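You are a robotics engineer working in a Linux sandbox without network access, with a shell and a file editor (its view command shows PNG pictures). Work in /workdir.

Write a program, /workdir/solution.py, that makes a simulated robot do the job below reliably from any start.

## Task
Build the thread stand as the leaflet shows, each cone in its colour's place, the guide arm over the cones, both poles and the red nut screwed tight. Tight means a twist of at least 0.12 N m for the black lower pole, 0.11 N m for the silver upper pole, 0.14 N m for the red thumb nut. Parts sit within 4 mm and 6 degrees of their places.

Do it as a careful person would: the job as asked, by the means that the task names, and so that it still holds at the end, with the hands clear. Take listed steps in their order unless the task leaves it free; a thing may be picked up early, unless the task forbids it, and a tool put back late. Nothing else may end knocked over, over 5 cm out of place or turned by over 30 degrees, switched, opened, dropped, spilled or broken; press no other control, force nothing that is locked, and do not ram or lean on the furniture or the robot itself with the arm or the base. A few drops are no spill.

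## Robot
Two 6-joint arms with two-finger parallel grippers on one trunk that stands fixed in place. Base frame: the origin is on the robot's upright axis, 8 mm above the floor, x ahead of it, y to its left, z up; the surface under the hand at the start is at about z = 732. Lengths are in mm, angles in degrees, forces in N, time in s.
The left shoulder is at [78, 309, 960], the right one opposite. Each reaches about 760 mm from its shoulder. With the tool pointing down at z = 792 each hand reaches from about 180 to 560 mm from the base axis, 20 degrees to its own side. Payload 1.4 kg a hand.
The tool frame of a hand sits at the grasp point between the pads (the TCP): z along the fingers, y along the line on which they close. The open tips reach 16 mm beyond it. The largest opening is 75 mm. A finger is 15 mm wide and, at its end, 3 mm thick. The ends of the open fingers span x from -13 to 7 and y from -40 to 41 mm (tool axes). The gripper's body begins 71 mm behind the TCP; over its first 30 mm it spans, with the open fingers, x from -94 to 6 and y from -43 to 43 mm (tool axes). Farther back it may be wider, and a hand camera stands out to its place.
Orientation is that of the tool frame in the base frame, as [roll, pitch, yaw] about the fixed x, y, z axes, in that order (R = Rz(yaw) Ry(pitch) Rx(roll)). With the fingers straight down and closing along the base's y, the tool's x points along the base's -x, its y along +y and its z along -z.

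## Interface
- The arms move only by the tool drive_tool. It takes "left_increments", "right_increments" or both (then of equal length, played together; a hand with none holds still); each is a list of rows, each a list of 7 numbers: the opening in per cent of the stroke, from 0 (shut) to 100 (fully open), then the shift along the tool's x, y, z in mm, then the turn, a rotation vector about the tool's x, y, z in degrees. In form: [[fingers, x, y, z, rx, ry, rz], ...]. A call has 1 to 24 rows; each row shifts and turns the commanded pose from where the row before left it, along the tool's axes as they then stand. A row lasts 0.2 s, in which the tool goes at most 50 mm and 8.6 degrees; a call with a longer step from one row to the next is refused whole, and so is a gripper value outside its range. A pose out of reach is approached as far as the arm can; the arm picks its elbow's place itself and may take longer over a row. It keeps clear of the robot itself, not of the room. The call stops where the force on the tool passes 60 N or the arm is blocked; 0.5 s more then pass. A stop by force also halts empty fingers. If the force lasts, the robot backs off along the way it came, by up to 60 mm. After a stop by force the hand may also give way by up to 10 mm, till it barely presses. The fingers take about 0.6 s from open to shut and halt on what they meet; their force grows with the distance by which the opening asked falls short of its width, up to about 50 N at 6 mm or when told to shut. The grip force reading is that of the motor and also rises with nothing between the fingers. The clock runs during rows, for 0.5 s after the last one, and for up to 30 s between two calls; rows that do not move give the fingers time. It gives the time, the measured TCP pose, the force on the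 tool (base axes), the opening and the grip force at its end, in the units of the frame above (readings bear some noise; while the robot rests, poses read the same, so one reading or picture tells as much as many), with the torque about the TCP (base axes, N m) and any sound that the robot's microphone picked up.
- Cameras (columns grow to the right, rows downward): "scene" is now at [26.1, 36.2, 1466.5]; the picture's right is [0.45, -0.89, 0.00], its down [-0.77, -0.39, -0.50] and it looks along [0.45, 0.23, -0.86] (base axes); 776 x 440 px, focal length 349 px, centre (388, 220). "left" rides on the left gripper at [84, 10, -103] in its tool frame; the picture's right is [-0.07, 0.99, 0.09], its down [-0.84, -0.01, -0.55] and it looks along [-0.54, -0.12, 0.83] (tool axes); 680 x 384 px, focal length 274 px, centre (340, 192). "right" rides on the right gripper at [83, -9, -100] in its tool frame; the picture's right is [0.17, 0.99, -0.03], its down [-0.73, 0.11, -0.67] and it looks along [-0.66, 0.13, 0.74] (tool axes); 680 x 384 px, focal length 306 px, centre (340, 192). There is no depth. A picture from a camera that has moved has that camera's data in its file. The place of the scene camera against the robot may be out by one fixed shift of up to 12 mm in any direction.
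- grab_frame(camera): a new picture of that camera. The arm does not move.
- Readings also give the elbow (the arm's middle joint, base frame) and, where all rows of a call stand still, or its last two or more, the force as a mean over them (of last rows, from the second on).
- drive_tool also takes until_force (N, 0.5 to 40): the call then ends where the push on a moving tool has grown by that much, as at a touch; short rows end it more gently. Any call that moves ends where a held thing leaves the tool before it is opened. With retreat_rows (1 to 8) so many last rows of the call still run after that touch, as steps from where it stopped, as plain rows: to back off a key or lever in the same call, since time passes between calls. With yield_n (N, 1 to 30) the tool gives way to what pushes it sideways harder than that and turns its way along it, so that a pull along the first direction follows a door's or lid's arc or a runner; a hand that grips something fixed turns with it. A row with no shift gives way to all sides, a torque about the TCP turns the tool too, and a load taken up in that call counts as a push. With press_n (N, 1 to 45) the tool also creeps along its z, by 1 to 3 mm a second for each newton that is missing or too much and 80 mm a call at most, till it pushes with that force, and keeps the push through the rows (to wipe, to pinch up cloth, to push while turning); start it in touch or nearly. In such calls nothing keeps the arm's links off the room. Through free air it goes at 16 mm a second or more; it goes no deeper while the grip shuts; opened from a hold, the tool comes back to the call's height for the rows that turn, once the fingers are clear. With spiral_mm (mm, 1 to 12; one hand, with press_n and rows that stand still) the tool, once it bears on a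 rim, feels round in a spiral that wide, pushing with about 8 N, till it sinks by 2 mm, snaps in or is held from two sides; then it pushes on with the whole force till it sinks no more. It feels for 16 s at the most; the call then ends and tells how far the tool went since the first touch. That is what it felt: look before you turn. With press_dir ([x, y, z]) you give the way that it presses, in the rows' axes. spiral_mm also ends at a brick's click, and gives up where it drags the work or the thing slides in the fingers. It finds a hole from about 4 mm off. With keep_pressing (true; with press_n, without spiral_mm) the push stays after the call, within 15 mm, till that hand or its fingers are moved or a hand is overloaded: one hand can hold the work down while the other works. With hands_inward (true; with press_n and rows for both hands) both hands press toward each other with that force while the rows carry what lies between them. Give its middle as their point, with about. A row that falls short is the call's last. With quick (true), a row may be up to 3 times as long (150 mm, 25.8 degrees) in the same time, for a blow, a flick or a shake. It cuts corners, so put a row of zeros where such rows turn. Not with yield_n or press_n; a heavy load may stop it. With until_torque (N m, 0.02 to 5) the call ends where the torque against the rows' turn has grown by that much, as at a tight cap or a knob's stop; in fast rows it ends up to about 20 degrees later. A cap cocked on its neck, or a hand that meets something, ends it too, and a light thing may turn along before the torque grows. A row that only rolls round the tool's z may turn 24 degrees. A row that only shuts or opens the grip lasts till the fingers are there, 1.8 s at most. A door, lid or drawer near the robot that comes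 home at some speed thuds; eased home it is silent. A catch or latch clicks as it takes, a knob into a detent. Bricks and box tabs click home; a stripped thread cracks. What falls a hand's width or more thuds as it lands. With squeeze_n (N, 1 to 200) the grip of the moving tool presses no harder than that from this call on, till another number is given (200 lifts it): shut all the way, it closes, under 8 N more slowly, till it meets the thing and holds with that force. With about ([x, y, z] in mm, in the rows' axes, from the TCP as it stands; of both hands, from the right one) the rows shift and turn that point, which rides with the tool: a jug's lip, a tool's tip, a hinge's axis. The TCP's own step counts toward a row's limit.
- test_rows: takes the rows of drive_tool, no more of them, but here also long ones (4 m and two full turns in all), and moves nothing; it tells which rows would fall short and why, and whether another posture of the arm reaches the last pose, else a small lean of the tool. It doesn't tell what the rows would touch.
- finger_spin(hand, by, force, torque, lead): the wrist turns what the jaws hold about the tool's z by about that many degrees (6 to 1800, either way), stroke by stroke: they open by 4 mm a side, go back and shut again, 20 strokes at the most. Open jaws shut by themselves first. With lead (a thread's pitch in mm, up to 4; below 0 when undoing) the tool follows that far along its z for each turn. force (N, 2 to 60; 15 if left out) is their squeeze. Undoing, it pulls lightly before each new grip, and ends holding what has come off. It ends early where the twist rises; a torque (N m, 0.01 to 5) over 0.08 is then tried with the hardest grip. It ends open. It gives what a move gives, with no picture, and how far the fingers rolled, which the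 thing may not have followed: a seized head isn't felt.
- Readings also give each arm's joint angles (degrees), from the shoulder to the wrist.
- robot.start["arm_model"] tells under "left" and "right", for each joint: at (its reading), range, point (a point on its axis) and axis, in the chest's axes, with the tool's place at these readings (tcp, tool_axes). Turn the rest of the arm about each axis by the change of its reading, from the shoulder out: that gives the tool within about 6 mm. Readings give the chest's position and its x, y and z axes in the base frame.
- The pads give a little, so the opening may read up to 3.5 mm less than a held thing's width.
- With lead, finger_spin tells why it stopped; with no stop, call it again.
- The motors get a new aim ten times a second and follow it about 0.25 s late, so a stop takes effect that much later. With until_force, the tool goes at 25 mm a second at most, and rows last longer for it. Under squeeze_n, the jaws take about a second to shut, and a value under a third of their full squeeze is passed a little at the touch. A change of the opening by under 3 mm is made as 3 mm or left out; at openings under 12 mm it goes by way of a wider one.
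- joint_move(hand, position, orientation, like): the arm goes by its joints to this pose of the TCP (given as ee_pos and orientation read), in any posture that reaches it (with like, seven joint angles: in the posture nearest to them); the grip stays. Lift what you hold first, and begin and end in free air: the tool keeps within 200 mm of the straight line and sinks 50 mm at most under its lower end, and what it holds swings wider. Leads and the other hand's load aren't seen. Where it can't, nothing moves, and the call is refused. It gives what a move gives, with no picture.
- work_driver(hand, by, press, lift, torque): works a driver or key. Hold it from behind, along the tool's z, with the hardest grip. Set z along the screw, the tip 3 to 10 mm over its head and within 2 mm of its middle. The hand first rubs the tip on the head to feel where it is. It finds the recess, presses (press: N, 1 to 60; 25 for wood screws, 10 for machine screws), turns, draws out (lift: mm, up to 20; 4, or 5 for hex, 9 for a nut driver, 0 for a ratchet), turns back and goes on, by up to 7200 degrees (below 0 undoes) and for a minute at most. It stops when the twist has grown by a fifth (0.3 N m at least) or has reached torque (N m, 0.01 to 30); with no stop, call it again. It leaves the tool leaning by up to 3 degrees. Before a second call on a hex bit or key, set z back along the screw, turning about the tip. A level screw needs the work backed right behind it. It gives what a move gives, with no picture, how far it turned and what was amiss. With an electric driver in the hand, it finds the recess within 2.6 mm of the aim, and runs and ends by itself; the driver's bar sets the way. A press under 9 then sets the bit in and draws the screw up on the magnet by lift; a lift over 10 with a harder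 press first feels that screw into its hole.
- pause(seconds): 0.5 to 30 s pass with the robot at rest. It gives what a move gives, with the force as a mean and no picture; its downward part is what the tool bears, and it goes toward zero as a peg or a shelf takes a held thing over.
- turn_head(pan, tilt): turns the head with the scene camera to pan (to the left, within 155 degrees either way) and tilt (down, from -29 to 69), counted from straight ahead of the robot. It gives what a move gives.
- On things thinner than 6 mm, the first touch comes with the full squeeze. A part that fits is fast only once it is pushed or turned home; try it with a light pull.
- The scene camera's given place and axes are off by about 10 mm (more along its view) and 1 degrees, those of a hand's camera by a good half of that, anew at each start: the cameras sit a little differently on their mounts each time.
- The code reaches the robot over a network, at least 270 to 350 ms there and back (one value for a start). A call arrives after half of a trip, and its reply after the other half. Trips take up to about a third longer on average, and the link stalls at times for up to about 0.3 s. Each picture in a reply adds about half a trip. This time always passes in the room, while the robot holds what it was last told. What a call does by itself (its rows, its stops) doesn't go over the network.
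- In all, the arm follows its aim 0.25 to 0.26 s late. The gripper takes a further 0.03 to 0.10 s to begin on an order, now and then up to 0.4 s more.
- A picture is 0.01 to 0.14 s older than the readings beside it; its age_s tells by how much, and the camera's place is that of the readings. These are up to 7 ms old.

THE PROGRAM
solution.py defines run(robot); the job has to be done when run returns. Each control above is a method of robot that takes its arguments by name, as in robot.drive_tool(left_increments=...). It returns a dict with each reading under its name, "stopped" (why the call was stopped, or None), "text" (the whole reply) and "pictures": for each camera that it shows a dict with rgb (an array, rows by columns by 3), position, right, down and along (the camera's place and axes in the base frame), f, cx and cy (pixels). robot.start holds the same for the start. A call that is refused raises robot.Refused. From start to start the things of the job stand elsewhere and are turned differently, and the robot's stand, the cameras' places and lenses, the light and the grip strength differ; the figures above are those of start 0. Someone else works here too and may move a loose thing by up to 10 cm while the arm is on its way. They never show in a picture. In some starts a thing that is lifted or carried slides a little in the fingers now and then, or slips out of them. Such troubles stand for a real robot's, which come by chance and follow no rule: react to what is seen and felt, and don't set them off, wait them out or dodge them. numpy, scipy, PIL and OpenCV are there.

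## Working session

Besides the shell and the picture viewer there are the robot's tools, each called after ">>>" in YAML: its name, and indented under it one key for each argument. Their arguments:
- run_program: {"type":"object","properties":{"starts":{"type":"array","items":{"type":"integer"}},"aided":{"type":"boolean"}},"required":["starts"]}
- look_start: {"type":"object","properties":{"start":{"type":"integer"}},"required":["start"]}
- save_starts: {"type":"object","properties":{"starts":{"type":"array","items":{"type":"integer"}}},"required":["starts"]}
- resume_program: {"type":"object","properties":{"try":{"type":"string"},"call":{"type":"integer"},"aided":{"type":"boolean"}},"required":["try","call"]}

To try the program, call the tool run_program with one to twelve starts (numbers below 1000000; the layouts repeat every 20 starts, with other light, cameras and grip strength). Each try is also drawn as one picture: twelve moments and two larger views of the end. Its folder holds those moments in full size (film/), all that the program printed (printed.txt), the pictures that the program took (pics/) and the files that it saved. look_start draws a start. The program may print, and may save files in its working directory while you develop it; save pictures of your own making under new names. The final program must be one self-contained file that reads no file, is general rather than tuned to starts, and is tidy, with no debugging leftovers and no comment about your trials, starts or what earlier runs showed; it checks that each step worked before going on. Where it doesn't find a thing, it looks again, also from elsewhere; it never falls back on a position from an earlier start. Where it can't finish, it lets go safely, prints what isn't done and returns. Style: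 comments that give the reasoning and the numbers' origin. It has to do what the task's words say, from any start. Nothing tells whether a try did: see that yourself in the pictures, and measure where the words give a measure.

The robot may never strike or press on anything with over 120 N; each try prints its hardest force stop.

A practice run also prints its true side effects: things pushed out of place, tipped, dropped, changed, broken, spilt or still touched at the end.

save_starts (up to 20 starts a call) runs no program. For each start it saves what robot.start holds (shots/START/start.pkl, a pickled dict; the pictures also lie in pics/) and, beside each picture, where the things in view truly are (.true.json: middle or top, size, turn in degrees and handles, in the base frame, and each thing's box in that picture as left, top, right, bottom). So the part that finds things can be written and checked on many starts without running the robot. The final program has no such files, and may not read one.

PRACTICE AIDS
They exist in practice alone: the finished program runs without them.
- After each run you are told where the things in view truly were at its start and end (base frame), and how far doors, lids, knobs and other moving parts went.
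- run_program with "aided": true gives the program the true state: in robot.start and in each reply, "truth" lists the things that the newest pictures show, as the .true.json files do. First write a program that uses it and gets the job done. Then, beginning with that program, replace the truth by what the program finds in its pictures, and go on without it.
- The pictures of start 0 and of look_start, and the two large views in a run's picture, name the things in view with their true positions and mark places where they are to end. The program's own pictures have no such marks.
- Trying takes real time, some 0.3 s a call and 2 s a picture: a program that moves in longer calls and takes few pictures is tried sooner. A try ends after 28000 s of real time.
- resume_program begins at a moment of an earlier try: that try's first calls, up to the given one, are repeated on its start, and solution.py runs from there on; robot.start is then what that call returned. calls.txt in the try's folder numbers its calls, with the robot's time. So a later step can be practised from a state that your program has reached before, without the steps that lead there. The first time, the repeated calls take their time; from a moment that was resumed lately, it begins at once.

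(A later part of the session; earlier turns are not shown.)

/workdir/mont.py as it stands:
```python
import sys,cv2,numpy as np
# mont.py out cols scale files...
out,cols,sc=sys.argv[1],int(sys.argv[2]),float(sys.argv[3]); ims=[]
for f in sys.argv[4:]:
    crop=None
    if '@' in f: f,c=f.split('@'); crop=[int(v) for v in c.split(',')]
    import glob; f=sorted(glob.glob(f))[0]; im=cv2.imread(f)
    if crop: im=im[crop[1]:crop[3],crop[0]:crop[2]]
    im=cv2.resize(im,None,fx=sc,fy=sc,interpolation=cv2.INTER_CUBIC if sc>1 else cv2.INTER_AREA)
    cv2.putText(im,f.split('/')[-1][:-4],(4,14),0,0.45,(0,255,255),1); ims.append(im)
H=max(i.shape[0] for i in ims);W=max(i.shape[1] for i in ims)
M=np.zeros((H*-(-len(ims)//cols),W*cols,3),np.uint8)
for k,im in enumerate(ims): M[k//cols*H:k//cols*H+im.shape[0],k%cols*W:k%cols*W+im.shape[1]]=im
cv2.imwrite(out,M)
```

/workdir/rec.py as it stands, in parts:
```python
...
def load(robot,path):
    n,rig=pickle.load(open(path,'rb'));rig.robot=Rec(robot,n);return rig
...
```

```bash
cd /workdir && cat src/h_plan.py src/i_skills.py
```

```text
# ----------------------------------------------------------------------------
# Choosing grips. The stand is too far and too high for fingers that point straight
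# down, so they lean forward. They always close level, across the part's axis.
# ----------------------------------------------------------------------------
class Grip:
    """How a kind of part is held. heights: where on its axis the pads may take it; bite: how far
    behind the tips (low parts get the very tips); lift: what frees it from where it stands;
    axis: where the axis, and the hole or pin that mates, lies in the part."""

    def __init__(self, heights, width, bite, squeeze, lift=30.0, axis=(0.0, 0.0)):
        self.heights, self.width, self.bite, self.squeeze, self.lift = heights, width, bite, squeeze, lift
        self.axis, self.gap = np.array([*axis, 0.0]), min(STROKE, width + 18)

    def tool(self, at, yaw, pitch):
        """The tool pose for a point on the axis. At the tips, the lower corner of a leaning pad holds."""
        R = tool_turn(yaw, pitch)
        return pose(R, at - R @ (0 if self.bite else pitch / 12, 0, 15 - self.bite))


GRIPS = {
    "lower pole": Grip((95, 65), 16.5, 11, 40), "upper pole": Grip((70, 40), 15.0, 11, 40),
    "spindle": Grip((88, 72), 7.4, 11, 45, lift=55), "dish": Grip((7,), 20.2, 0, 40),
    "centre": Grip((12, 19), 35.0, 0, 30), "guide arm": Grip((8,), 20.6, 0, 50, axis=GUIDE_HUB),
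    "nut": Grip((6.5,), 28.5, 0, 25), "eyelet": Grip((7,), 13.8, 0, 25),
    **{cone: Grip((76,), 46.0, 9, 25) for cone in CONES},
}
PITCHES = (35, 42, 27, 48, 18, 52, 56, 8, 62, 70, 0, 80, -12)
YAWS = np.arange(-90, 91, 10)       # from the arm's own direction


class Seat:
    """Where a part goes: its axis meets the point `at` of the thing `on`, then it sinks by depth."""

    def __init__(self, kind, on, at, depth, push=8.0, thread=0.0):
        self.kind, self.on, self.at, self.depth, self.push, self.thread = kind, on, at, depth * on.scale(), push, thread

    def entry(self):
        return self.on.point(self.at)

    def bottom(self):
        return self.entry() - Z * self.depth


def backed_off(T):
    """Where the hand waits before it takes a part and after it has let go."""
    return shifted(T, Z * 12 - 45 * T[:3, 2])


def access_cost(room, T, gap, lift, limit=np.inf):
    """How awkward it is to reach a tool pose from behind and to go straight up from it. inf if it can't be
    done or is above limit."""
    arm, poses = room.arm, [backed_off(T), T, shifted(T, Z * lift)]
    least = min(joint_room(arm.solve(P)) for P in poses)
    cost = 1.5 * max(0, 15 - least) + abs(wrap(heading(T[:3, 1]) - 90 - heading(T[:3, 3] - arm.root))) / 4
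    if least < 0 or cost >= limit:
        return np.inf
    clear = room.around(arm.solve(T), gap, 20)
    if clear > 4:
        clear = room.along(poses, gap, clear)
    return cost + 3 * (20 - clear) if clear > 4 else np.inf


def best_yaw(room, grip, at, pitch, lift):
    """(cost, yaw) of the easiest way to hold a round part at a point."""
    best = np.inf, None
    for yaw in heading(at - room.arm.root) + np.array(sorted(YAWS, key=abs)):
        cost = access_cost(room, grip.tool(at, yaw, pitch), grip.gap, lift, best[0])
        best = (cost, yaw) if cost < best[0] else best
    return best


def fits_hand(world, hand, thing, T):
    """Whether the part stays clear of the palm and the camera with the tool at T."""
    P = thing.point(thing.shape.cloud)
    return all(shape.distance(apply(inv(B), P)).min() > 5 for shape, B, _ in world.hand_bodies(hand, T, 0)[2:])


class Carry:
    """One way to take a part somewhere: the hand, its grip, and its yaw at both ends."""

    def __init__(self, cost, hand, height, pitch, take_yaw, put_yaw):
        self.cost, self.hand, self.height, self.pitch = cost, hand, height, pitch
        self.take_yaw, self.put_yaw = take_yaw, put_yaw


def plan_carry(world, thing, bottom, lift, spin=None, hands=HANDS):
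    """The easiest Carry that stands an upright part's axis on the point bottom, coming down by
    lift, or None. spin is how far the part has to turn on the way, if that matters."""
    grip, best = GRIPS[thing.kind], Carry(np.inf, *[None] * 5)
    for hand in hands:
        room = Room(world, hand, [thing], close_work=True)
        for pitch, height in itertools.product(PITCHES, grip.heights):
            source, target = thing.point(grip.axis + Z * height), bottom + Z * height * thing.scale()
            base = abs(pitch - PITCHES[0]) / 2 + 8 * grip.heights.index(height)
            if base >= best.cost:
                continue
            if spin is None:
                take, take_yaw = best_yaw(room, grip, source, pitch, grip.lift)
                put, put_yaw = best_yaw(room, grip, target, pitch, lift) if base + take < best.cost else (np.inf, None)
                ways = [(take + put, take_yaw, put_yaw)]
            else:
                ways = [(access_cost(room, grip.tool(source, yaw, pitch), grip.gap, grip.lift, best.cost)
                         + access_cost(room, grip.tool(target, yaw + spin, pitch), grip.gap, lift, best.cost),
                         yaw, yaw + spin) for yaw in heading(source - room.arm.root) + YAWS]
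            for cost, take_yaw, put_yaw in ways:
                if base + cost < best.cost and fits_hand(world, hand, thing, grip.tool(source, take_yaw, pitch)):
                    best = Carry(base + cost, hand, height, pitch, take_yaw, put_yaw)
    return best if best.hand else None


def plan_strokes(world, thing):
    """(hand, height, pitch, first yaw, last yaw) of the widest clockwise stroke on a part that is screwed."""
    grip, best = GRIPS[thing.kind], (0, None)
    for hand in HANDS:
        room = Room(world, hand, [thing], close_work=True)
        for pitch, height in itertools.product(PITCHES, grip.heights):
            at, run = thing.point(Z * height), []
            for yaw in heading(at - room.arm.root) + YAWS[np.abs(YAWS) <= 60]:
                T = grip.tool(at, yaw, pitch)
                q = room.arm.solve(T)
                free = (joint_room(q) > 5 and room.around(q, grip.gap, 12) > 10 and fits_hand(world, hand, thing, T)
                        and joint_room(room.arm.solve(backed_off(T))) > 0)
                run = run + [yaw] if free else []
                if len(run) > max(best[0], 2):
                    best = len(run), (hand, height, pitch, run[-1], run[0])
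    return best[1]


# ----------------------------------------------------------------------------
# Taking, inserting and screwing.
# ----------------------------------------------------------------------------
def doubt_about(thing, pivot, shift, tilt):
    """Independent errors of a pose: shifts, and turns about a pivot given in the parent's frame."""
    errors = np.diag(np.r_[shift, tilt].astype(float))
    errors[:3, 3:] = np.cross(np.diag(tilt) * RAD, thing.relative()[:3, 3] - pivot).T
    return errors


def yaw_of(T):
    return heading(T[:3, 1]) - 90


def check_hold(rig, hand):
    """The pads give, so the opening reads up to 3.5 mm less than the part's width."""
    thing = rig.world.held(hand)
    if rig.arms[hand].gap < GRIPS[thing.kind].width * 0.85 - 3.5:
        rig.world.forget(thing)
        raise Trouble("the %s slipped out of the fingers" % thing.kind)


def reach_for(rig, hand, thing, tool):
    """Bring the open fingers round a part, looking at it on the way. tool() is the pose for it."""
    rig.park(OTHER[hand])
    rig.fingers(hand, GRIPS[thing.kind].gap)
    for _ in range(4):
        aim = backed_off(tool())
        rig.go(hand, aim)
        seen = thing in rig.look(hand).found
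        if thing not in rig.world.things:
            raise Trouble("the %s is no longer where it was" % thing.kind)
        if apart(aim, backed_off(tool()))[0] < 4:
            break
    if not seen and not thing.built and not confirm(rig, hand, thing):
        raise Trouble("the %s doesn't show where it was" % thing.kind)
    if apart(rig.arms[hand].pose(), aim)[0] > 10:
        rig.go(hand, backed_off(tool()))
    if rig.line(hand, tool(), step=8):
        raise Trouble("the hand met something beside the %s" % thing.kind)
    rig.look(hand)
    rig.settle(hand, tool())


def confirm(rig, hand, thing):
    """Look at a part from two other sides. One that shows from neither is forgotten."""
    middle = thing.point(thing.shape.middle)
    for side in (35, -35):
        wish = near(heading(middle - ROOTS[hand]) + side, 15, 210)
        if watch(rig, hand, middle + Z * (thing.shape.middle[2] + 3), wish) and thing in rig.look(hand).found:
            return True
    if thing in rig.world.things and not thing.built:
        rig.world.forget(thing)
    return False


def take(rig, thing, carry):
    hand, grip, arm = carry.hand, GRIPS[thing.kind], rig.arms[carry.hand]
    reach_for(rig, hand, thing, lambda: grip.tool(thing.point(grip.axis + Z * carry.height), carry.take_yaw, carry.pitch))
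    rig.fingers(hand, 0, squeeze_n=grip.squeeze)
    # The pads centre the part between them.
    local = inv(arm.pose()) @ thing.pose()
    local[1, 3] -= apply(local, (grip.axis + Z * carry.height) * thing.scale())[1]
    thing.put(arm, local, np.zeros(6))
    check_hold(rig, hand)
    stopped = rig.line(hand, shifted(arm.pose(), Z * grip.lift), step=7)
    check_hold(rig, hand)
    if stopped:
        raise Trouble("the %s doesn't come free" % thing.kind)


def over(rig, hand, point, yaw, spin=None):
    """The tool pose that has the held part upright with its axis on a point. The hand heads
    to yaw, unless spin gives the heading of the part's x."""
    thing, T = rig.world.held(hand), rig.arms[hand].pose()
    mouth = thing.point(GRIPS[thing.kind].axis)
    T = turned(T, swing(thing.pose()[:3, 2], Z), mouth)
    by = yaw - yaw_of(T) if spin is None else spin - heading((T @ thing.relative())[:3, 0])
    return shifted(turned(T, Z * by, mouth), point - mouth)


def see_in_hand(rig, hand):
    """A part may have slid in the fingers, so measure anew how it is held."""
    thing = rig.world.held(hand)
    thing.loosen(doubt_about(thing, Z * 10, (1.5, 0.3, 1.5), (1.0, 3.0, 1.0)))
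    thing.steady = False
    return thing in rig.look(hand).found


def insert(rig, hand, seat, yaw):
    """Line the held part up over its seat, and lower it until it rests there."""
    world, arm, thing = rig.world, rig.arms[hand], rig.world.held(hand)

    def aim(up):
        spin = heading(world.one("foot").pose()[:3, 0]) if thing.kind == "guide arm" else None
        return over(rig, hand, seat.entry() + Z * up, yaw, spin)

    def sunk():
        return (seat.entry() - thing.point(GRIPS[thing.kind].axis))[2]

    rig.go(hand, aim(16))
    for attempt in range(4):
        check_hold(rig, hand)
        seen = see_in_hand(rig, hand)
        if attempt or not seen:
            # The other hand's camera, from the side, sees what this one can't: the distance.
            def across(y, p, d):
                return abs(abs(wrap(y - yaw)) - 90) / 2 + abs(p - 25) / 2 + d / 4
            if watch(rig, OTHER[hand], seat.entry() + Z * 2, across):
                rig.look(OTHER[hand])
        rig.line(hand, aim(5), step=5)
        rig.look(hand)
        rig.settle(hand, aim(3))
        trace(rig, hand, "hover", thing, seat)
        rig.press(hand, 6, 5)
        trace(rig, hand, "entered", thing, seat)
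        if sunk() < min(seat.depth - seat.thread, 5.5) and attempt:
            rig.press(hand, 8, 3, spiral_mm=3)
            trace(rig, hand, "spiral", thing, seat)
        check_hold(rig, hand)
        if sunk() > min(seat.depth - seat.thread, 5.5):
            break
        rig.line(hand, shifted(arm.pose(), Z * 14), step=5)
    else:
        raise Trouble("the %s doesn't find its seat" % thing.kind)
    rest = seat.depth - seat.thread - sunk()
    if rest > 10:
        rig.line(hand, shifted(arm.pose(), -Z * (rest - 5)), step=5, until_force=20)
        trace(rig, hand, "lowered", thing, seat)
    rig.press(hand, seat.push, 6)
    trace(rig, hand, "pushed", thing, seat)
    check_hold(rig, hand)


def let_go(rig, hand, parent):
    """Open the fingers; the part stays on parent, about where the hand had it."""
    thing = rig.world.held(hand)
    T = thing.pose()
    rig.fingers(hand, GRIPS[thing.kind].gap)
    thing.put(parent, inv(parent.pose()) @ T, np.zeros(6))
    thing.loosen(doubt_about(thing, apply(thing.relative(), GRIPS[thing.kind].axis), (1, 1, 3),
                             (1.5, 1.5, 2.0 * (thing.kind in CARRIERS))))


def withdraw(rig, hand):
    rig.line(hand, backed_off(rig.arms[hand].pose()), step=10)


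def twist(rig, hand, thing, by, **options):
    """Turn the hand clockwise about a part's axis. Returns the torque against it at the end."""
    T, about, count = rig.arms[hand].pose(), thing.pose()[:3, 3], int(abs(by) / 7) + 1
    rig.line(hand, *[turned(T, -Z * by * (i + 1) / count, about) for i in range(count)], **options)
    lever = rig.arms[hand].pose()[:3, 3] - about
    return rig.reply[hand + "_ft_torque"][2] + np.cross(lever / 1000, rig.reply[hand + "_force"])[2]


def screw(rig, thing):
    """Turn a part that sits on its thread until it is tight. Returns the twist reached in N m."""
    world, grip = rig.world, GRIPS[thing.kind]
    strokes = plan_strokes(world, thing)
    if strokes is None:
        raise Trouble("no hand can turn the %s" % thing.kind)
    hand, height, pitch, first, last = strokes
    print("strokes", strokes)
    arm = rig.arms[hand]

    def tool():
        return grip.tool(thing.point(Z * height), first, pitch)

    def wind_back():
        rig.fingers(hand, grip.width + 12)
        twist(rig, hand, thing, wrap(yaw_of(arm.pose()) - first))
        thing.loosen(lying(0, height=0.4))
        rig.look(hand)
        rig.settle(hand, tool(), 1.2)

    reach_for(rig, hand, thing, tool)
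    for stroke in range(int(2400 / (first - last))):
        rig.fingers(hand, 0, squeeze_n=grip.squeeze)
        push = dict(press_n=4, press_dir=rig.downward(hand)) if stroke < 2 else {}
        torque = twist(rig, hand, thing, first - last, until_torque=0.25, **push)
        print(" stroke", stroke, "%.2f" % torque, thing.relative()[:3, 3], rig.reply["stopped"])
        if rig.reply["stopped"] or torque > 0.25:
            break
        wind_back()
    wind_back()
    rig.fingers(hand, 0, squeeze_n=grip.squeeze)
    print(" final", np.array([twist(rig, hand, thing, 6) for _ in range(6)]))
    rig.fingers(hand, grip.gap)
    withdraw(rig, hand)
    return hand
```

```bash
cd /workdir; cat build.sh x.sh sub.py rec.py ex.py dv.py; cat solution.py
```

```text
#!/bin/bash
# build.sh [extra files appended for practice]
cd /workdir; cat src/[a-y]_*.py > core.py; cat core.py "$@" > solution.py; python3 -c "import ast;ast.parse(open('solution.py').read())"
#!/bin/bash
# x.sh: experiment on stdin -> solution.py importing core
cd /workdir; cat src/[a-y]_*.py > core.py; { echo "import sys; sys.path.insert(0,'/workdir')
from dv import *
from rec import *
import core"; cat; } > solution.py; python3 -c "import ast;ast.parse(open('solution.py').read());import core"
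def sub(f,a,b,n=1):
    if '/' not in f and not f.endswith('.py'):
        import glob; f=glob.glob(f'/workdir/src/{f}_*.py')[0]
    s=open(f).read(); assert a in s,(f,a); assert n!=1 or s.count(a)==1,('many',f,a); open(f,'w').write(s.replace(a,b))
def cut(f,a,b,new):
    "replace from marker a up to (not including) marker b (None: end)"
    if '/' not in f and not f.endswith('.py'):
        import glob; f=glob.glob(f'/workdir/src/{f}_*.py')[0]
    s=open(f).read(); i=s.index(a); j=len(s) if b is None else s.index(b,i+1); open(f,'w').write(s[:i]+new+s[j:])
"""practice harness: records calls, saves pictures/overlays, checkpoints"""
import os,pickle,time,cv2,numpy as np
class Rec:
    def __init__(s,robot,n0=0,verbose=False):
        s.robot=robot;s.start=robot.start;s.Refused=robot.Refused;s.n=n0;s.verbose=verbose;os.makedirs('d',exist_ok=True);s.log=open('d/log.pkl','wb');s.dump('start',{},robot.start)
    def dump(s,name,kw,r):
        r=dict(r);P={}
        for c,p in r.get('pictures',{}).items():
            P[c]=dict(p);P[c]['rgb']=f'd/{s.n:04d}_{c}.png';cv2.imwrite(P[c]['rgb'],p['rgb'][...,::-1])
        r['pictures']=P;pickle.dump((s.n,name,kw,r),s.log);s.log.flush()
    def __getattr__(s,name):
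        def f(**kw):
            r=getattr(s.robot,name)(**kw);s.n+=1;s.dump(name,kw,r);return r
        return f
def save(rig,name):
    robot=rig.robot;rig.robot=None;pickle.dump((robot.n,rig),open(f'd/ck_{name}.pkl','wb'));rig.robot=robot;print('checkpoint',name,robot.n)
def load(robot,path):
    n,rig=pickle.load(open(path,'rb'));rig.robot=Rec(robot,n);return rig
def say(rig,h,tag=''):
    r=rig.reply;extra=[l for l in r['text'].split('\n') if not l.startswith(('left','right','chest','head','t:')) and l.strip()]
    print(rig.robot.n,tag,'p',rig.arms[h].pose()[:3,3]-[0,0,rig.world.table_z()],'F',r[h+'_force'],r[h+'_ft_torque'],'gap',r[h+'_finger_gap'],r[h+'_finger_force'],r['stopped'] or '',' | '.join(extra)[:300])
def show(rig,v,tag=''):
    import dv;cv2.imwrite(f'd/o{rig.robot.n:04d}{tag}.png',dv.overlay(rig.world,v))
from dv import *
from rec import *
import core
def true(rig,cam,*names):
    T=rig.robot.grab_frame(camera=cam).get('truth') or []
    return [(t['centre'],t['yaw'],t['tilt']) for n in names for t in T if n in t['name']]
def trace(rig,h,tag,thing,seat):
    r=rig.reply;extra=[l for l in r['text'].split('\n') if not l.startswith(('left','right','chest','head','t:')) and l.strip()]
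    print(' ',rig.robot.n,tag,thing.point(GRIPS[thing.kind].axis)-seat.entry(),'m %.2f'%(thing.match or 0),'F',r[h+'_force'],r[h+'_finger_gap'],' | '.join(extra)[:200])
core.trace=trace
_look=Rig.look
def look(self,c):
    v=_look(self,c);show(self,v);return v
Rig.look=look
def inst(rig,t,seat):
    w=rig.world;foot=w.one('foot')
    spin=wrap(heading(foot.pose()[:3,0])-heading(t.pose()[:3,0])) if t.kind=='guide arm' else None
    t0=time.time();c=plan_carry(w,t,seat.bottom(),seat.depth+16,spin);print(t.kind,c and np.array([c.cost,c.height,c.pitch,c.take_yaw,c.put_yaw]),c and c.hand,'%.1f'%(time.time()-t0))
    if c is None: return
    take(rig,t,c);insert(rig,c.hand,seat,c.put_yaw);let_go(rig,c.hand,foot);t.built=True;withdraw(rig,c.hand);rig.look(c.hand)
    print('  placed',t.match,t.relative()[:3,3]/t.scale(),tilt_of(t.pose()));save(rig,t.kind[:3]+str(rig.robot.n))
import os; os.environ['OMP_NUM_THREADS']='1'; os.environ['OPENBLAS_NUM_THREADS']='1'
from core import *
import pickle,glob,time
np.set_printoptions(precision=2,suppress=True,linewidth=170)
NAME={'steel spindle':'spindle','black cone dish':'dish','white cone centre':'centre','teal thread cone':'teal cone','orange thread cone':'orange cone','cream thread cone':'cream cone','green guide arm':'guide arm','pink thread eyelet':'eyelet','black lower pole':'lower pole','silver upper pole':'upper pole','parts rack':'rack','thread stand foot':'foot','red thumb nut':'nut'}
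def overlay(w,v,sc=2):
    im=cv2.resize(v.rgb[...,::-1].astype(np.uint8),None,fx=sc,fy=sc,interpolation=cv2.INTER_CUBIC);B=w.blockers()
    for t in w.things:
        o=w.outline(v,t,B)
        if o:
            for u in v.project(t.point(o.points)): cv2.circle(im,tuple(np.round(((u+.5)*sc-.5)*8).astype(int).tolist()),6,(0,255,255) if (t.match or 0)>=.55 else (0,0,255),-1,cv2.LINE_AA,3)
    return im
def compare(w,T):
    E=[];miss=[]
    for t in T:
        c=[x.point(x.shape.middle)-t['centre'] for x in w.all(NAME[t['name']])]
        e=min(c,key=norm) if c else None
        if e is None or norm(e)>45: miss.append(NAME[t['name']])
        else: E.append(e)
    return np.array(E),miss
import sys; sys.path.insert(0,'/workdir')
from dv import *
from rec import *
import core
from ex import *
def run(robot):
    rig=load(robot,'/workdir/runs/013_start0/d/ck_cre535.pkl');w=rig.world;foot=w.one('foot')
    low=w.one('lower pole');low.put(foot,pose(p=np.array([*FOOT_STUD,BOSS_TOP])*low.scale()),[.1,.1,.2,.1,.1,0]);low.steady=True
    t=up=w.one('upper pole');inst(rig,t,Seat(t.kind,low,(0,0,LOWER_TOP),11,thread=4.3));screw(rig,t);save(rig,'screwed');print(true(rig,'left','upper'))
    t=g=w.one('guide arm');inst(rig,t,Seat(t.kind,up,(0,0,UPPER_TOP),28.7));print(true(rig,'left','guide'))
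    t=w.one('nut');inst(rig,t,Seat(t.kind,up,(0,0,UPPER_TOP),10.2,thread=4.3));screw(rig,t);save(rig,'nut');print(true(rig,'left','guide','nut'))
    E=sorted(w.all('eyelet'),key=lambda t:-t.pose()[1,3])
    for t,at in zip(E,GUIDE_HOLES): inst(rig,t,Seat(t.kind,g,(*at,GUIDE_TOP),4.3,thread=1.5))
```

```bash
cd /workdir && python3 mont.py v/m1.png 2 0.6 runs/014_start0/d/o0670.png runs/014_start0/d/o0672.png runs/014_start0/d/o0689.png runs/014_start0/d/o0811.png; python3 mont.py v/m2.png 2 0.6 runs/014_start0/d/o0835.png runs/014_start0/d/o0837.png runs/014_start0/d/o0848.png runs/014_start0/d/o0862.png runs/014_start0/d/o0875.png runs/014_start0/d/o0877.png; cat runs/014_start0/printed.txt
```

```text
upper pole [ 10.5   70.    56.   -46.12 -10.6 ] left 0.3
  550 hover [0.45 0.58 3.45] m 0.87 F [-0.3, 1.0, -0.9] 14.4 
  551 entered [ 0.65  0.87 -7.16] m 0.87 F [-3.4, 0.0, 7.0] 14.4 
  552 pushed [ 1.1   0.67 -7.86] m 0.87 F [-7.2, 2.6, 8.9] 14.4 
  placed 0.8636363636363636 [  0.02  45.74 152.4 ] 0.2396273595907259
checkpoint upp555 555
strokes ('left', 70, 42, np.float64(49.363100716213), np.float64(-70.636899283787))
 stroke 0 0.07 [  0.16  45.84 152.52] None
 stroke 1 0.06 [  0.23  45.73 152.07] None
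 stroke 2 0.05 [  0.26  45.65 151.81] None
 stroke 3 0.06 [  0.29  45.61 151.48] None
 stroke 4 0.06 [  0.31  45.56 151.01] None
 stroke 5 0.07 [  0.34  45.53 150.79] None
 stroke 6 0.04 [  0.35  45.5  150.58] None
 stroke 7 0.11 [  0.37  45.48 150.3 ] None
 stroke 8 0.22 [  0.38  45.47 149.86] None
 stroke 9 -0.14 [  0.38  45.47 149.52] stopped in row 3 (left hand): the torque grew by the amount asked; the commanded pose is now the measured one
 final [0.48 0.28 0.37 0.23 0.3  0.32]
checkpoint screwed 632
[]
guide arm [  5.32   8.    35.   -36.94   6.63] left 0.5
  653 hover [-0.68  0.02  3.59] m 0.98 F [4.9, -1.8, 1.6] 19.9 
  654 entered [ -0.01  -0.23 -11.21] m 0.98 F [7.2, -2.1, 3.2] 19.9 
  655 lowered [ -0.05  -0.65 -23.93] m 0.98 F [6.8, -1.4, 2.2] 19.9 
  656 pushed [  1.13  -0.34 -29.69] m 0.98 F [2.2, -0.7, 10.2] 19.9 
  placed 0.9748427672955975 [  1.1    8.94 248.12] 2.1057680965782684
checkpoint gui659 659
[([538.0, 182.0, 989.0], -60.0, 2)]
nut [ 41.28   6.5   48.   -23.02 -10.69] left 1.1
  674 hover [ 0.06 -0.08  2.82] m 0.82 F [4.5, -0.7, 2.5] 29.5 
  675 entered [ 1.51  0.12 -4.04] m 0.82 F [-0.5, -0.4, 7.5] 29.3 
  683 hover [0.18 0.17 1.74] m 0.92 F [-4.5, 0.9, -3.1] 29.3 
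  684 entered [ 1.29  0.67 -3.7 ] m 0.92 F [0.1, -0.5, 6.7] 29.3 
  685 spiral [ 3.61  1.21 -7.66] m 0.92 F [-10.2, 1.4, 11.4] 29.3 the left tool went since the first touch: [0.9, 0.1, -1.5]
  686 pushed [ 3.57  1.26 -7.44] m 0.92 F [-9.3, 0.3, 12.0] 29.3 
  placed 0.8157894736842105 [  1.25  48.74 274.56] 0.8480401312444484
checkpoint nut689 689
strokes ('left', 6.5, 56, np.float64(39.47014414216934), np.float64(-70.52985585783067))
 stroke 0 0.05 [ -0.27  47.83 274.62] None
 stroke 1 0.08 [ -0.27  47.8  274.45] None
 stroke 2 0.16 [ -0.19  47.76 274.36] None
 stroke 3 0.13 [ -0.22  47.77 273.9 ] None
 stroke 4 0.14 [ -0.22  47.77 273.9 ] None
 stroke 5 0.17 [ -0.22  47.77 273.9 ] None
 stroke 6 0.07 [ -0.22  47.77 273.9 ] None
 stroke 7 0.15 [ -0.22  47.77 273.9 ] None
 stroke 8 0.13 [ -0.22  47.77 273.9 ] None
 stroke 9 0.12 [ -0.22  47.77 273.9 ] None
 stroke 10 0.17 [ -0.22  47.77 273.9 ] None
 stroke 11 0.14 [ -0.22  47.77 273.9 ] None
 stroke 12 0.10 [ -0.24  47.81 270.64] None
 stroke 13 0.18 [ -0.24  47.81 270.64] None
 stroke 14 0.14 [ -0.24  47.81 270.64] None
 stroke 15 0.01 [ -0.24  47.81 270.64] None
 stroke 16 0.15 [ -0.24  47.81 270.64] None
 stroke 17 0.15 [ -0.24  47.81 270.64] None
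 stroke 18 -0.23 [ -0.24  47.81 270.64] stopped in row 9 (left hand): the torque grew by the amount asked; the commanded pose is now the measured one
 final [0.41 0.34 0.43 0.51 0.51 0.68]
checkpoint nut 822
[([535.0, 189.0, 990.0], -71.0, 0)]
eyelet [ 39.29   7.    35.   -63.08 -58.36] left 1.4
  842 hover [ 0.09 -0.32  2.55] m 0.67 F [-1.4, 0.5, -2.5] 13.4 
  843 entered [-0.02 -1.48 -1.78] m 0.67 F [1.2, 1.2, 8.6] 13.4 
  856 hover [ 0.31 -0.36  2.41] m 0.62 F [-0.8, -0.2, -1.9] 13.4 
  857 entered [ 0.07 -1.11 -1.95] m 0.62 F [-4.8, 0.1, 4.0] 13.4 
  858 spiral [ 0.3   0.91 -3.17] m 0.62 F [-0.9, -0.8, 13.2] 13.4 the left tool went since the first touch: [0.0, 0.5, -0.3]
  859 pushed [ 0.5   1.4  -3.25] m 0.62 F [-2.4, -1.6, 10.1] 13.4 
  placed 0.5277777777777778 [-84.19 -27.01 246.8 ] 4.277841383646688
checkpoint eye862 862
eyelet None None 0.4
eyelet [88.02  7.   48.   28.89 39.05] right 0.7
  880 hover [-0.43 -0.17  2.08] m 0.85 F [4.7, 3.2, 3.5] 13.4 
  881 entered [ 2.86  1.9  -8.35] m 0.85 F [5.3, 4.3, 3.3] 13.4 
  882 pushed [  7.24   5.74 -14.46] m 0.85 F [2.9, 1.1, 5.3] 13.4 
  placed 0.8 [ 83.66 -17.91 237.49] 3.0494203556941355
checkpoint eye885 885
```

View /workdir/v/m1.png

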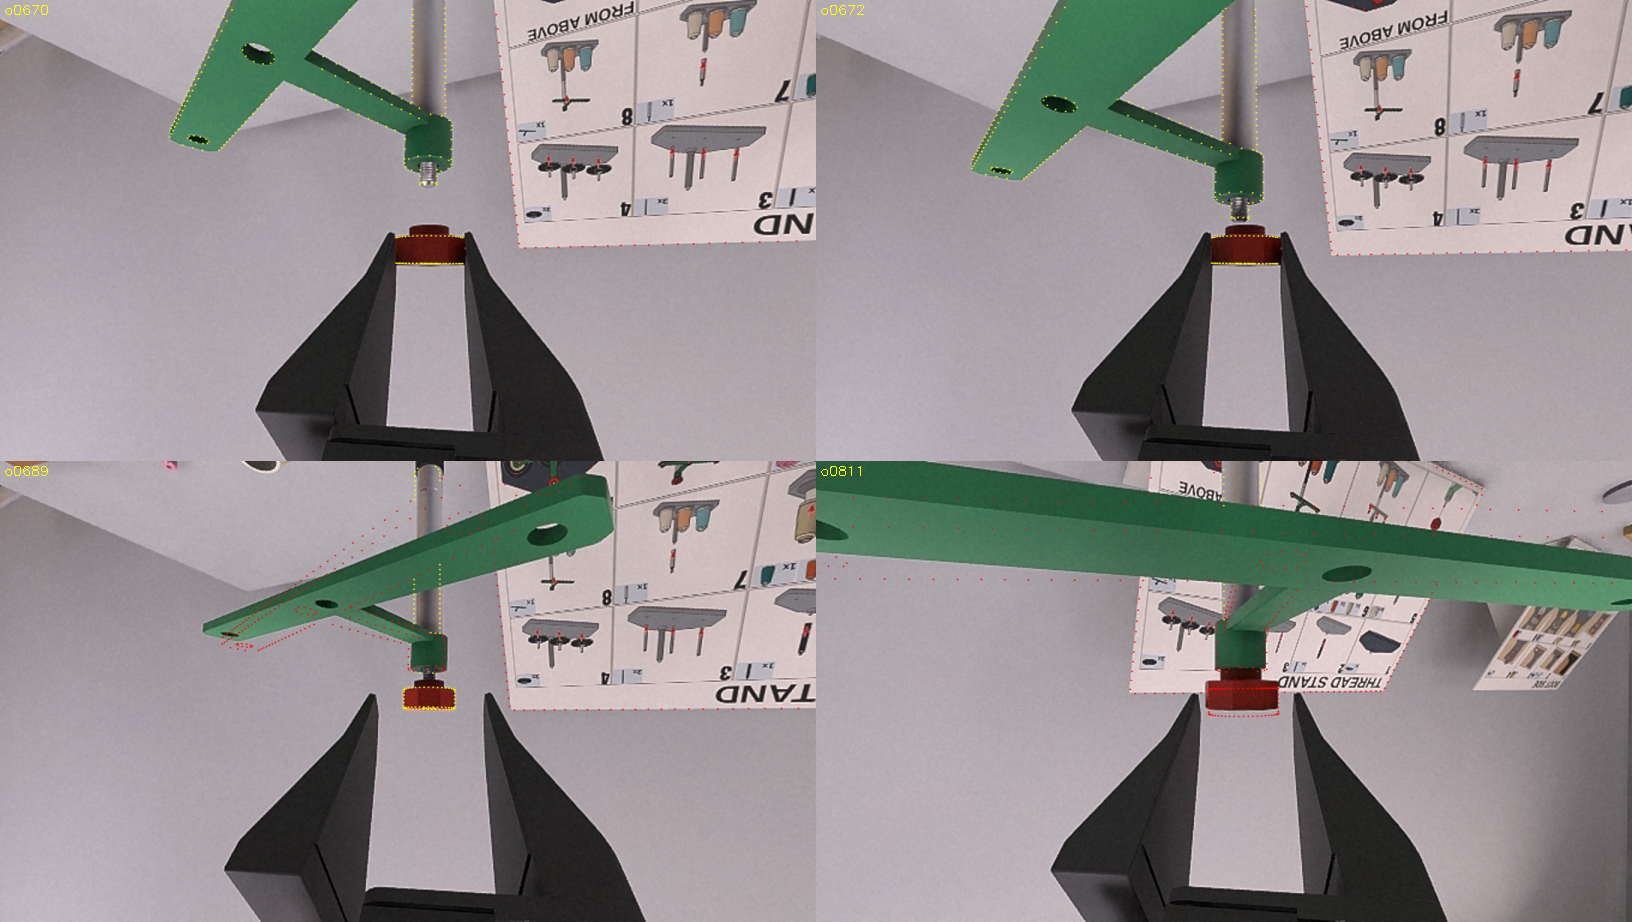

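View /workdir/v/m2.png

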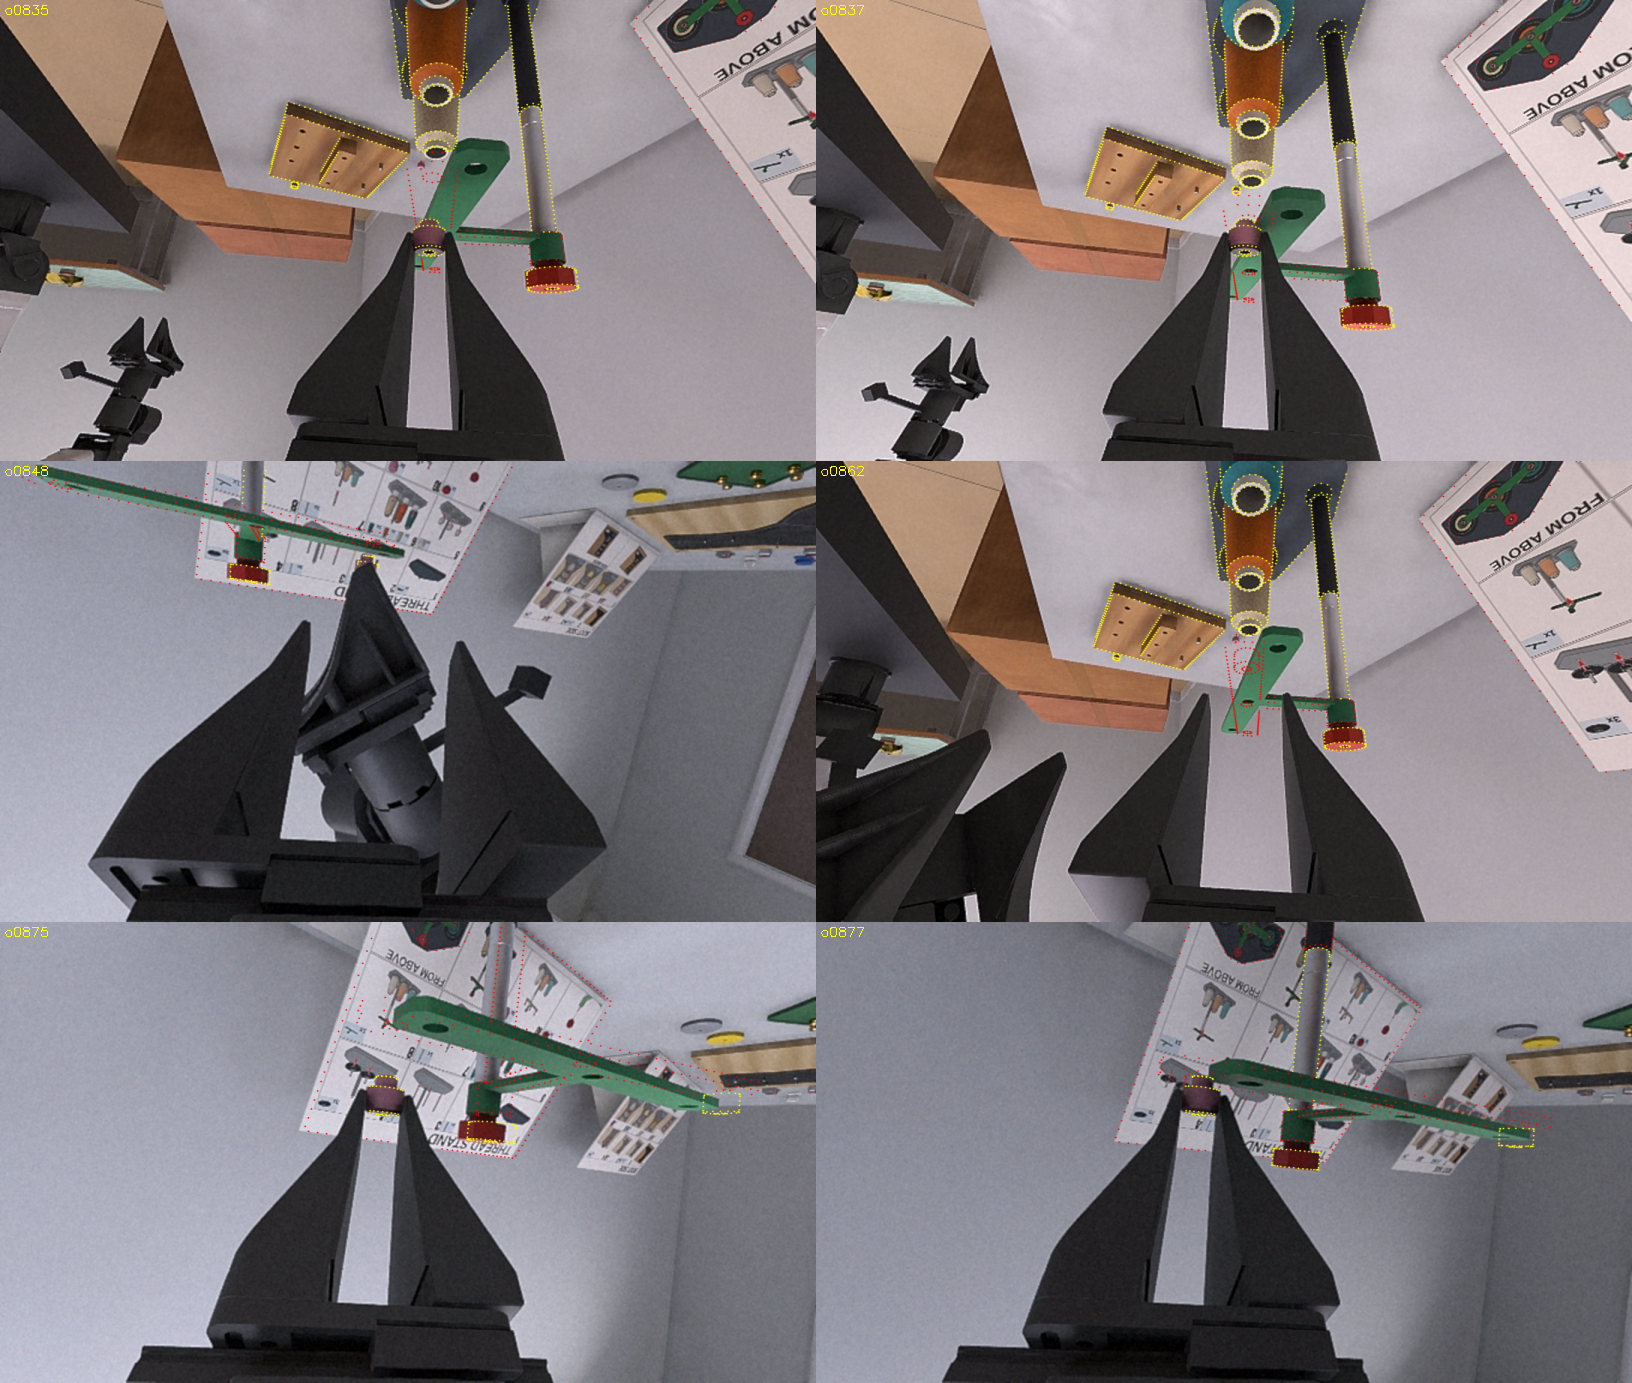

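View /workdir/start0/pics/000_scene.png

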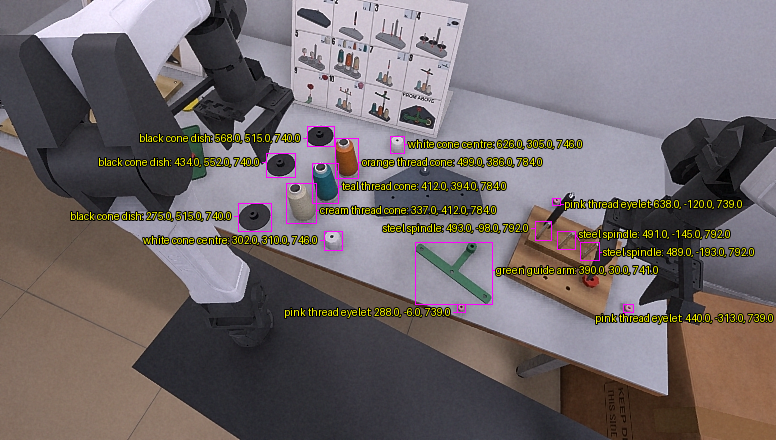

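```bash
cd /workdir && cat lg.py; python3 - <<'E'
import pickle
f=open('runs/014_start0/d/log.pkl','rb')
last=None
while True:
    try: n,name,kw,r=pickle.load(f)
    except EOFError: break
    T=[(t['name'][:9],t['centre'],t['yaw'],t['tilt']) for t in (r.get('truth') or []) if 'guide' in t['name'] or 'nut' in t['name']or 'foot' in t['name']]
    if T and T!=last and n>640: print(n,name,T); last=T
E
```

```text
from dv import *
import sys
def readlog(d):
    f=open(f'/workdir/runs/{d}/d/log.pkl','rb');L=[]
    while True:
        try: L.append(pickle.load(f))
        except EOFError: return L
def follow(logs,h,lo=0,hi=1e9):
    C=None
    for n,name,kw,r in logs:
        if name=='start':
            if C is None: C=read_pose(r,h)
            continue
        if name=='grab_frame': continue
        rows=kw.get(h+'_increments',[])
        for row in rows: C=C@pose(turn(row[4:]),row[1:4])
        T=read_pose(r,h)
        if lo<=n<=hi and (rows or name=='pause'): print(n,name[:5],len(rows),'q',joints_for(h,T),'q-cmd',joints_for(h,T)-joints_for(h,C),'p-cmd',T[:3,3]-C[:3,3])
if __name__=='__main__':
    follow(sum([readlog(d) for d in sys.argv[1].split(',')],[]),sys.argv[2],*map(int,sys.argv[3:]))
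641 drive_tool [('green gui', [390.0, 30.0, 741.0], -104.0, 0)]
648 drive_tool [('green gui', [389.0, 32.0, 768.0], -104.0, 0)]
649 drive_tool [('green gui', [537.0, 179.0, 1034.0], -61.0, 0)]
651 drive_tool [('green gui', [537.0, 183.0, 1023.0], -61.0, 0)]
653 drive_tool [('green gui', [537.0, 183.0, 1022.0], -60.0, 0)]
654 drive_tool [('green gui', [537.0, 182.0, 1007.0], -60.0, 0)]
655 drive_tool [('green gui', [537.0, 182.0, 994.0], -60.0, 0)]
656 drive_tool [('green gui', [538.0, 182.0, 990.0], -60.0, 1)]
657 drive_tool [('green gui', [538.0, 182.0, 989.0], -60.0, 2)]
684 drive_tool [('green gui', [539.0, 182.0, 989.0], -60.0, 2)]
685 drive_tool [('green gui', [540.0, 181.0, 989.0], -59.0, 2)]
687 drive_tool [('green gui', [538.0, 181.0, 989.0], -59.0, 2)]
688 drive_tool [('green gui', [535.0, 188.0, 989.0], -70.0, 2)]
698 drive_tool [('green gui', [536.0, 187.0, 989.0], -70.0, 2)]
699 drive_tool [('green gui', [536.0, 188.0, 989.0], -70.0, 2)]
705 drive_tool [('green gui', [536.0, 187.0, 989.0], -70.0, 2)]
706 drive_tool [('green gui', [536.0, 188.0, 989.0], -70.0, 2)]
712 drive_tool [('green gui', [535.0, 188.0, 989.0], -69.0, 2)]
713 drive_tool [('green gui', [536.0, 188.0, 989.0], -70.0, 2)]
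714 drive_tool [('green gui', [536.0, 188.0, 989.0], -69.0, 2)]
718 drive_tool [('green gui', [536.0, 188.0, 989.0], -70.0, 2)]
719 drive_tool [('green gui', [535.0, 188.0, 989.0], -70.0, 2)]
720 drive_tool [('green gui', [536.0, 188.0, 989.0], -70.0, 2)]
725 drive_tool [('green gui', [535.0, 188.0, 989.0], -70.0, 3)]
726 drive_tool [('green gui', [536.0, 188.0, 989.0], -70.0, 2)]
730 drive_tool [('green gui', [535.0, 188.0, 989.0], -69.0, 2)]
731 drive_tool [('green gui', [536.0, 188.0, 989.0], -70.0, 2)]
736 drive_tool [('green gui', [535.0, 188.0, 989.0], -70.0, 2)]
737 drive_tool [('green gui', [536.0, 188.0, 989.0], -70.0, 2)]
742 drive_tool [('green gui', [535.0, 188.0, 989.0], -70.0, 2)]
743 drive_tool [('green gui', [535.0, 188.0, 989.0], -70.0, 3)]
744 drive_tool [('green gui', [536.0, 188.0, 989.0], -70.0, 2)]
748 drive_tool [('green gui', [535.0, 188.0, 989.0], -70.0, 2)]
749 drive_tool [('green gui', [536.0, 188.0, 989.0], -70.0, 2)]
754 drive_tool [('green gui', [535.0, 188.0, 989.0], -70.0, 2)]
755 drive_tool [('green gui', [536.0, 188.0, 989.0], -70.0, 2)]
760 drive_tool [('green gui', [535.0, 188.0, 989.0], -70.0, 2)]
762 drive_tool [('green gui', [536.0, 188.0, 989.0], -70.0, 2)]
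766 drive_tool [('green gui', [535.0, 188.0, 989.0], -70.0, 2)]
768 drive_tool [('green gui', [536.0, 188.0, 989.0], -70.0, 2)]
773 drive_tool [('green gui', [535.0, 188.0, 989.0], -70.0, 2)]
778 drive_tool [('green gui', [536.0, 188.0, 989.0], -70.0, 2)]
784 drive_tool [('green gui', [535.0, 188.0, 989.0], -70.0, 2)]
786 drive_tool [('green gui', [536.0, 188.0, 989.0], -70.0, 2)]
790 drive_tool [('green gui', [535.0, 188.0, 989.0], -70.0, 2)]
795 drive_tool [('green gui', [536.0, 188.0, 989.0], -70.0, 2)]
796 drive_tool [('green gui', [535.0, 188.0, 989.0], -70.0, 2)]
802 drive_tool [('green gui', [536.0, 188.0, 990.0], -70.0, 0)]
815 drive_tool [('green gui', [535.0, 189.0, 990.0], -71.0, 0)]
820 drive_tool [('green gui', [536.0, 189.0, 990.0], -71.0, 0)]
821 drive_tool [('green gui', [535.0, 189.0, 990.0], -71.0, 0)]
841 drive_tool [('green gui', [536.0, 189.0, 990.0], -71.0, 0)]
843 drive_tool [('green gui', [535.0, 189.0, 990.0], -71.0, 0)]
854 drive_tool [('green gui', [536.0, 189.0, 990.0], -71.0, 0)]
855 drive_tool [('green gui', [535.0, 189.0, 990.0], -71.0, 0)]
856 drive_tool [('green gui', [536.0, 189.0, 990.0], -71.0, 0)]
857 drive_tool [('green gui', [535.0, 189.0, 990.0], -71.0, 0)]
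861 drive_tool [('green gui', [536.0, 189.0, 990.0], -71.0, 0)]
881 drive_tool [('green gui', [535.0, 189.0, 990.0], -71.0, 0)]
882 drive_tool [('green gui', [535.0, 188.0, 990.0], -71.0, 0)]
883 drive_tool [('green gui', [535.0, 189.0, 990.0], -71.0, 0)]
884 drive_tool [('green gui', [536.0, 189.0, 990.0], -71.0, 0)]
```

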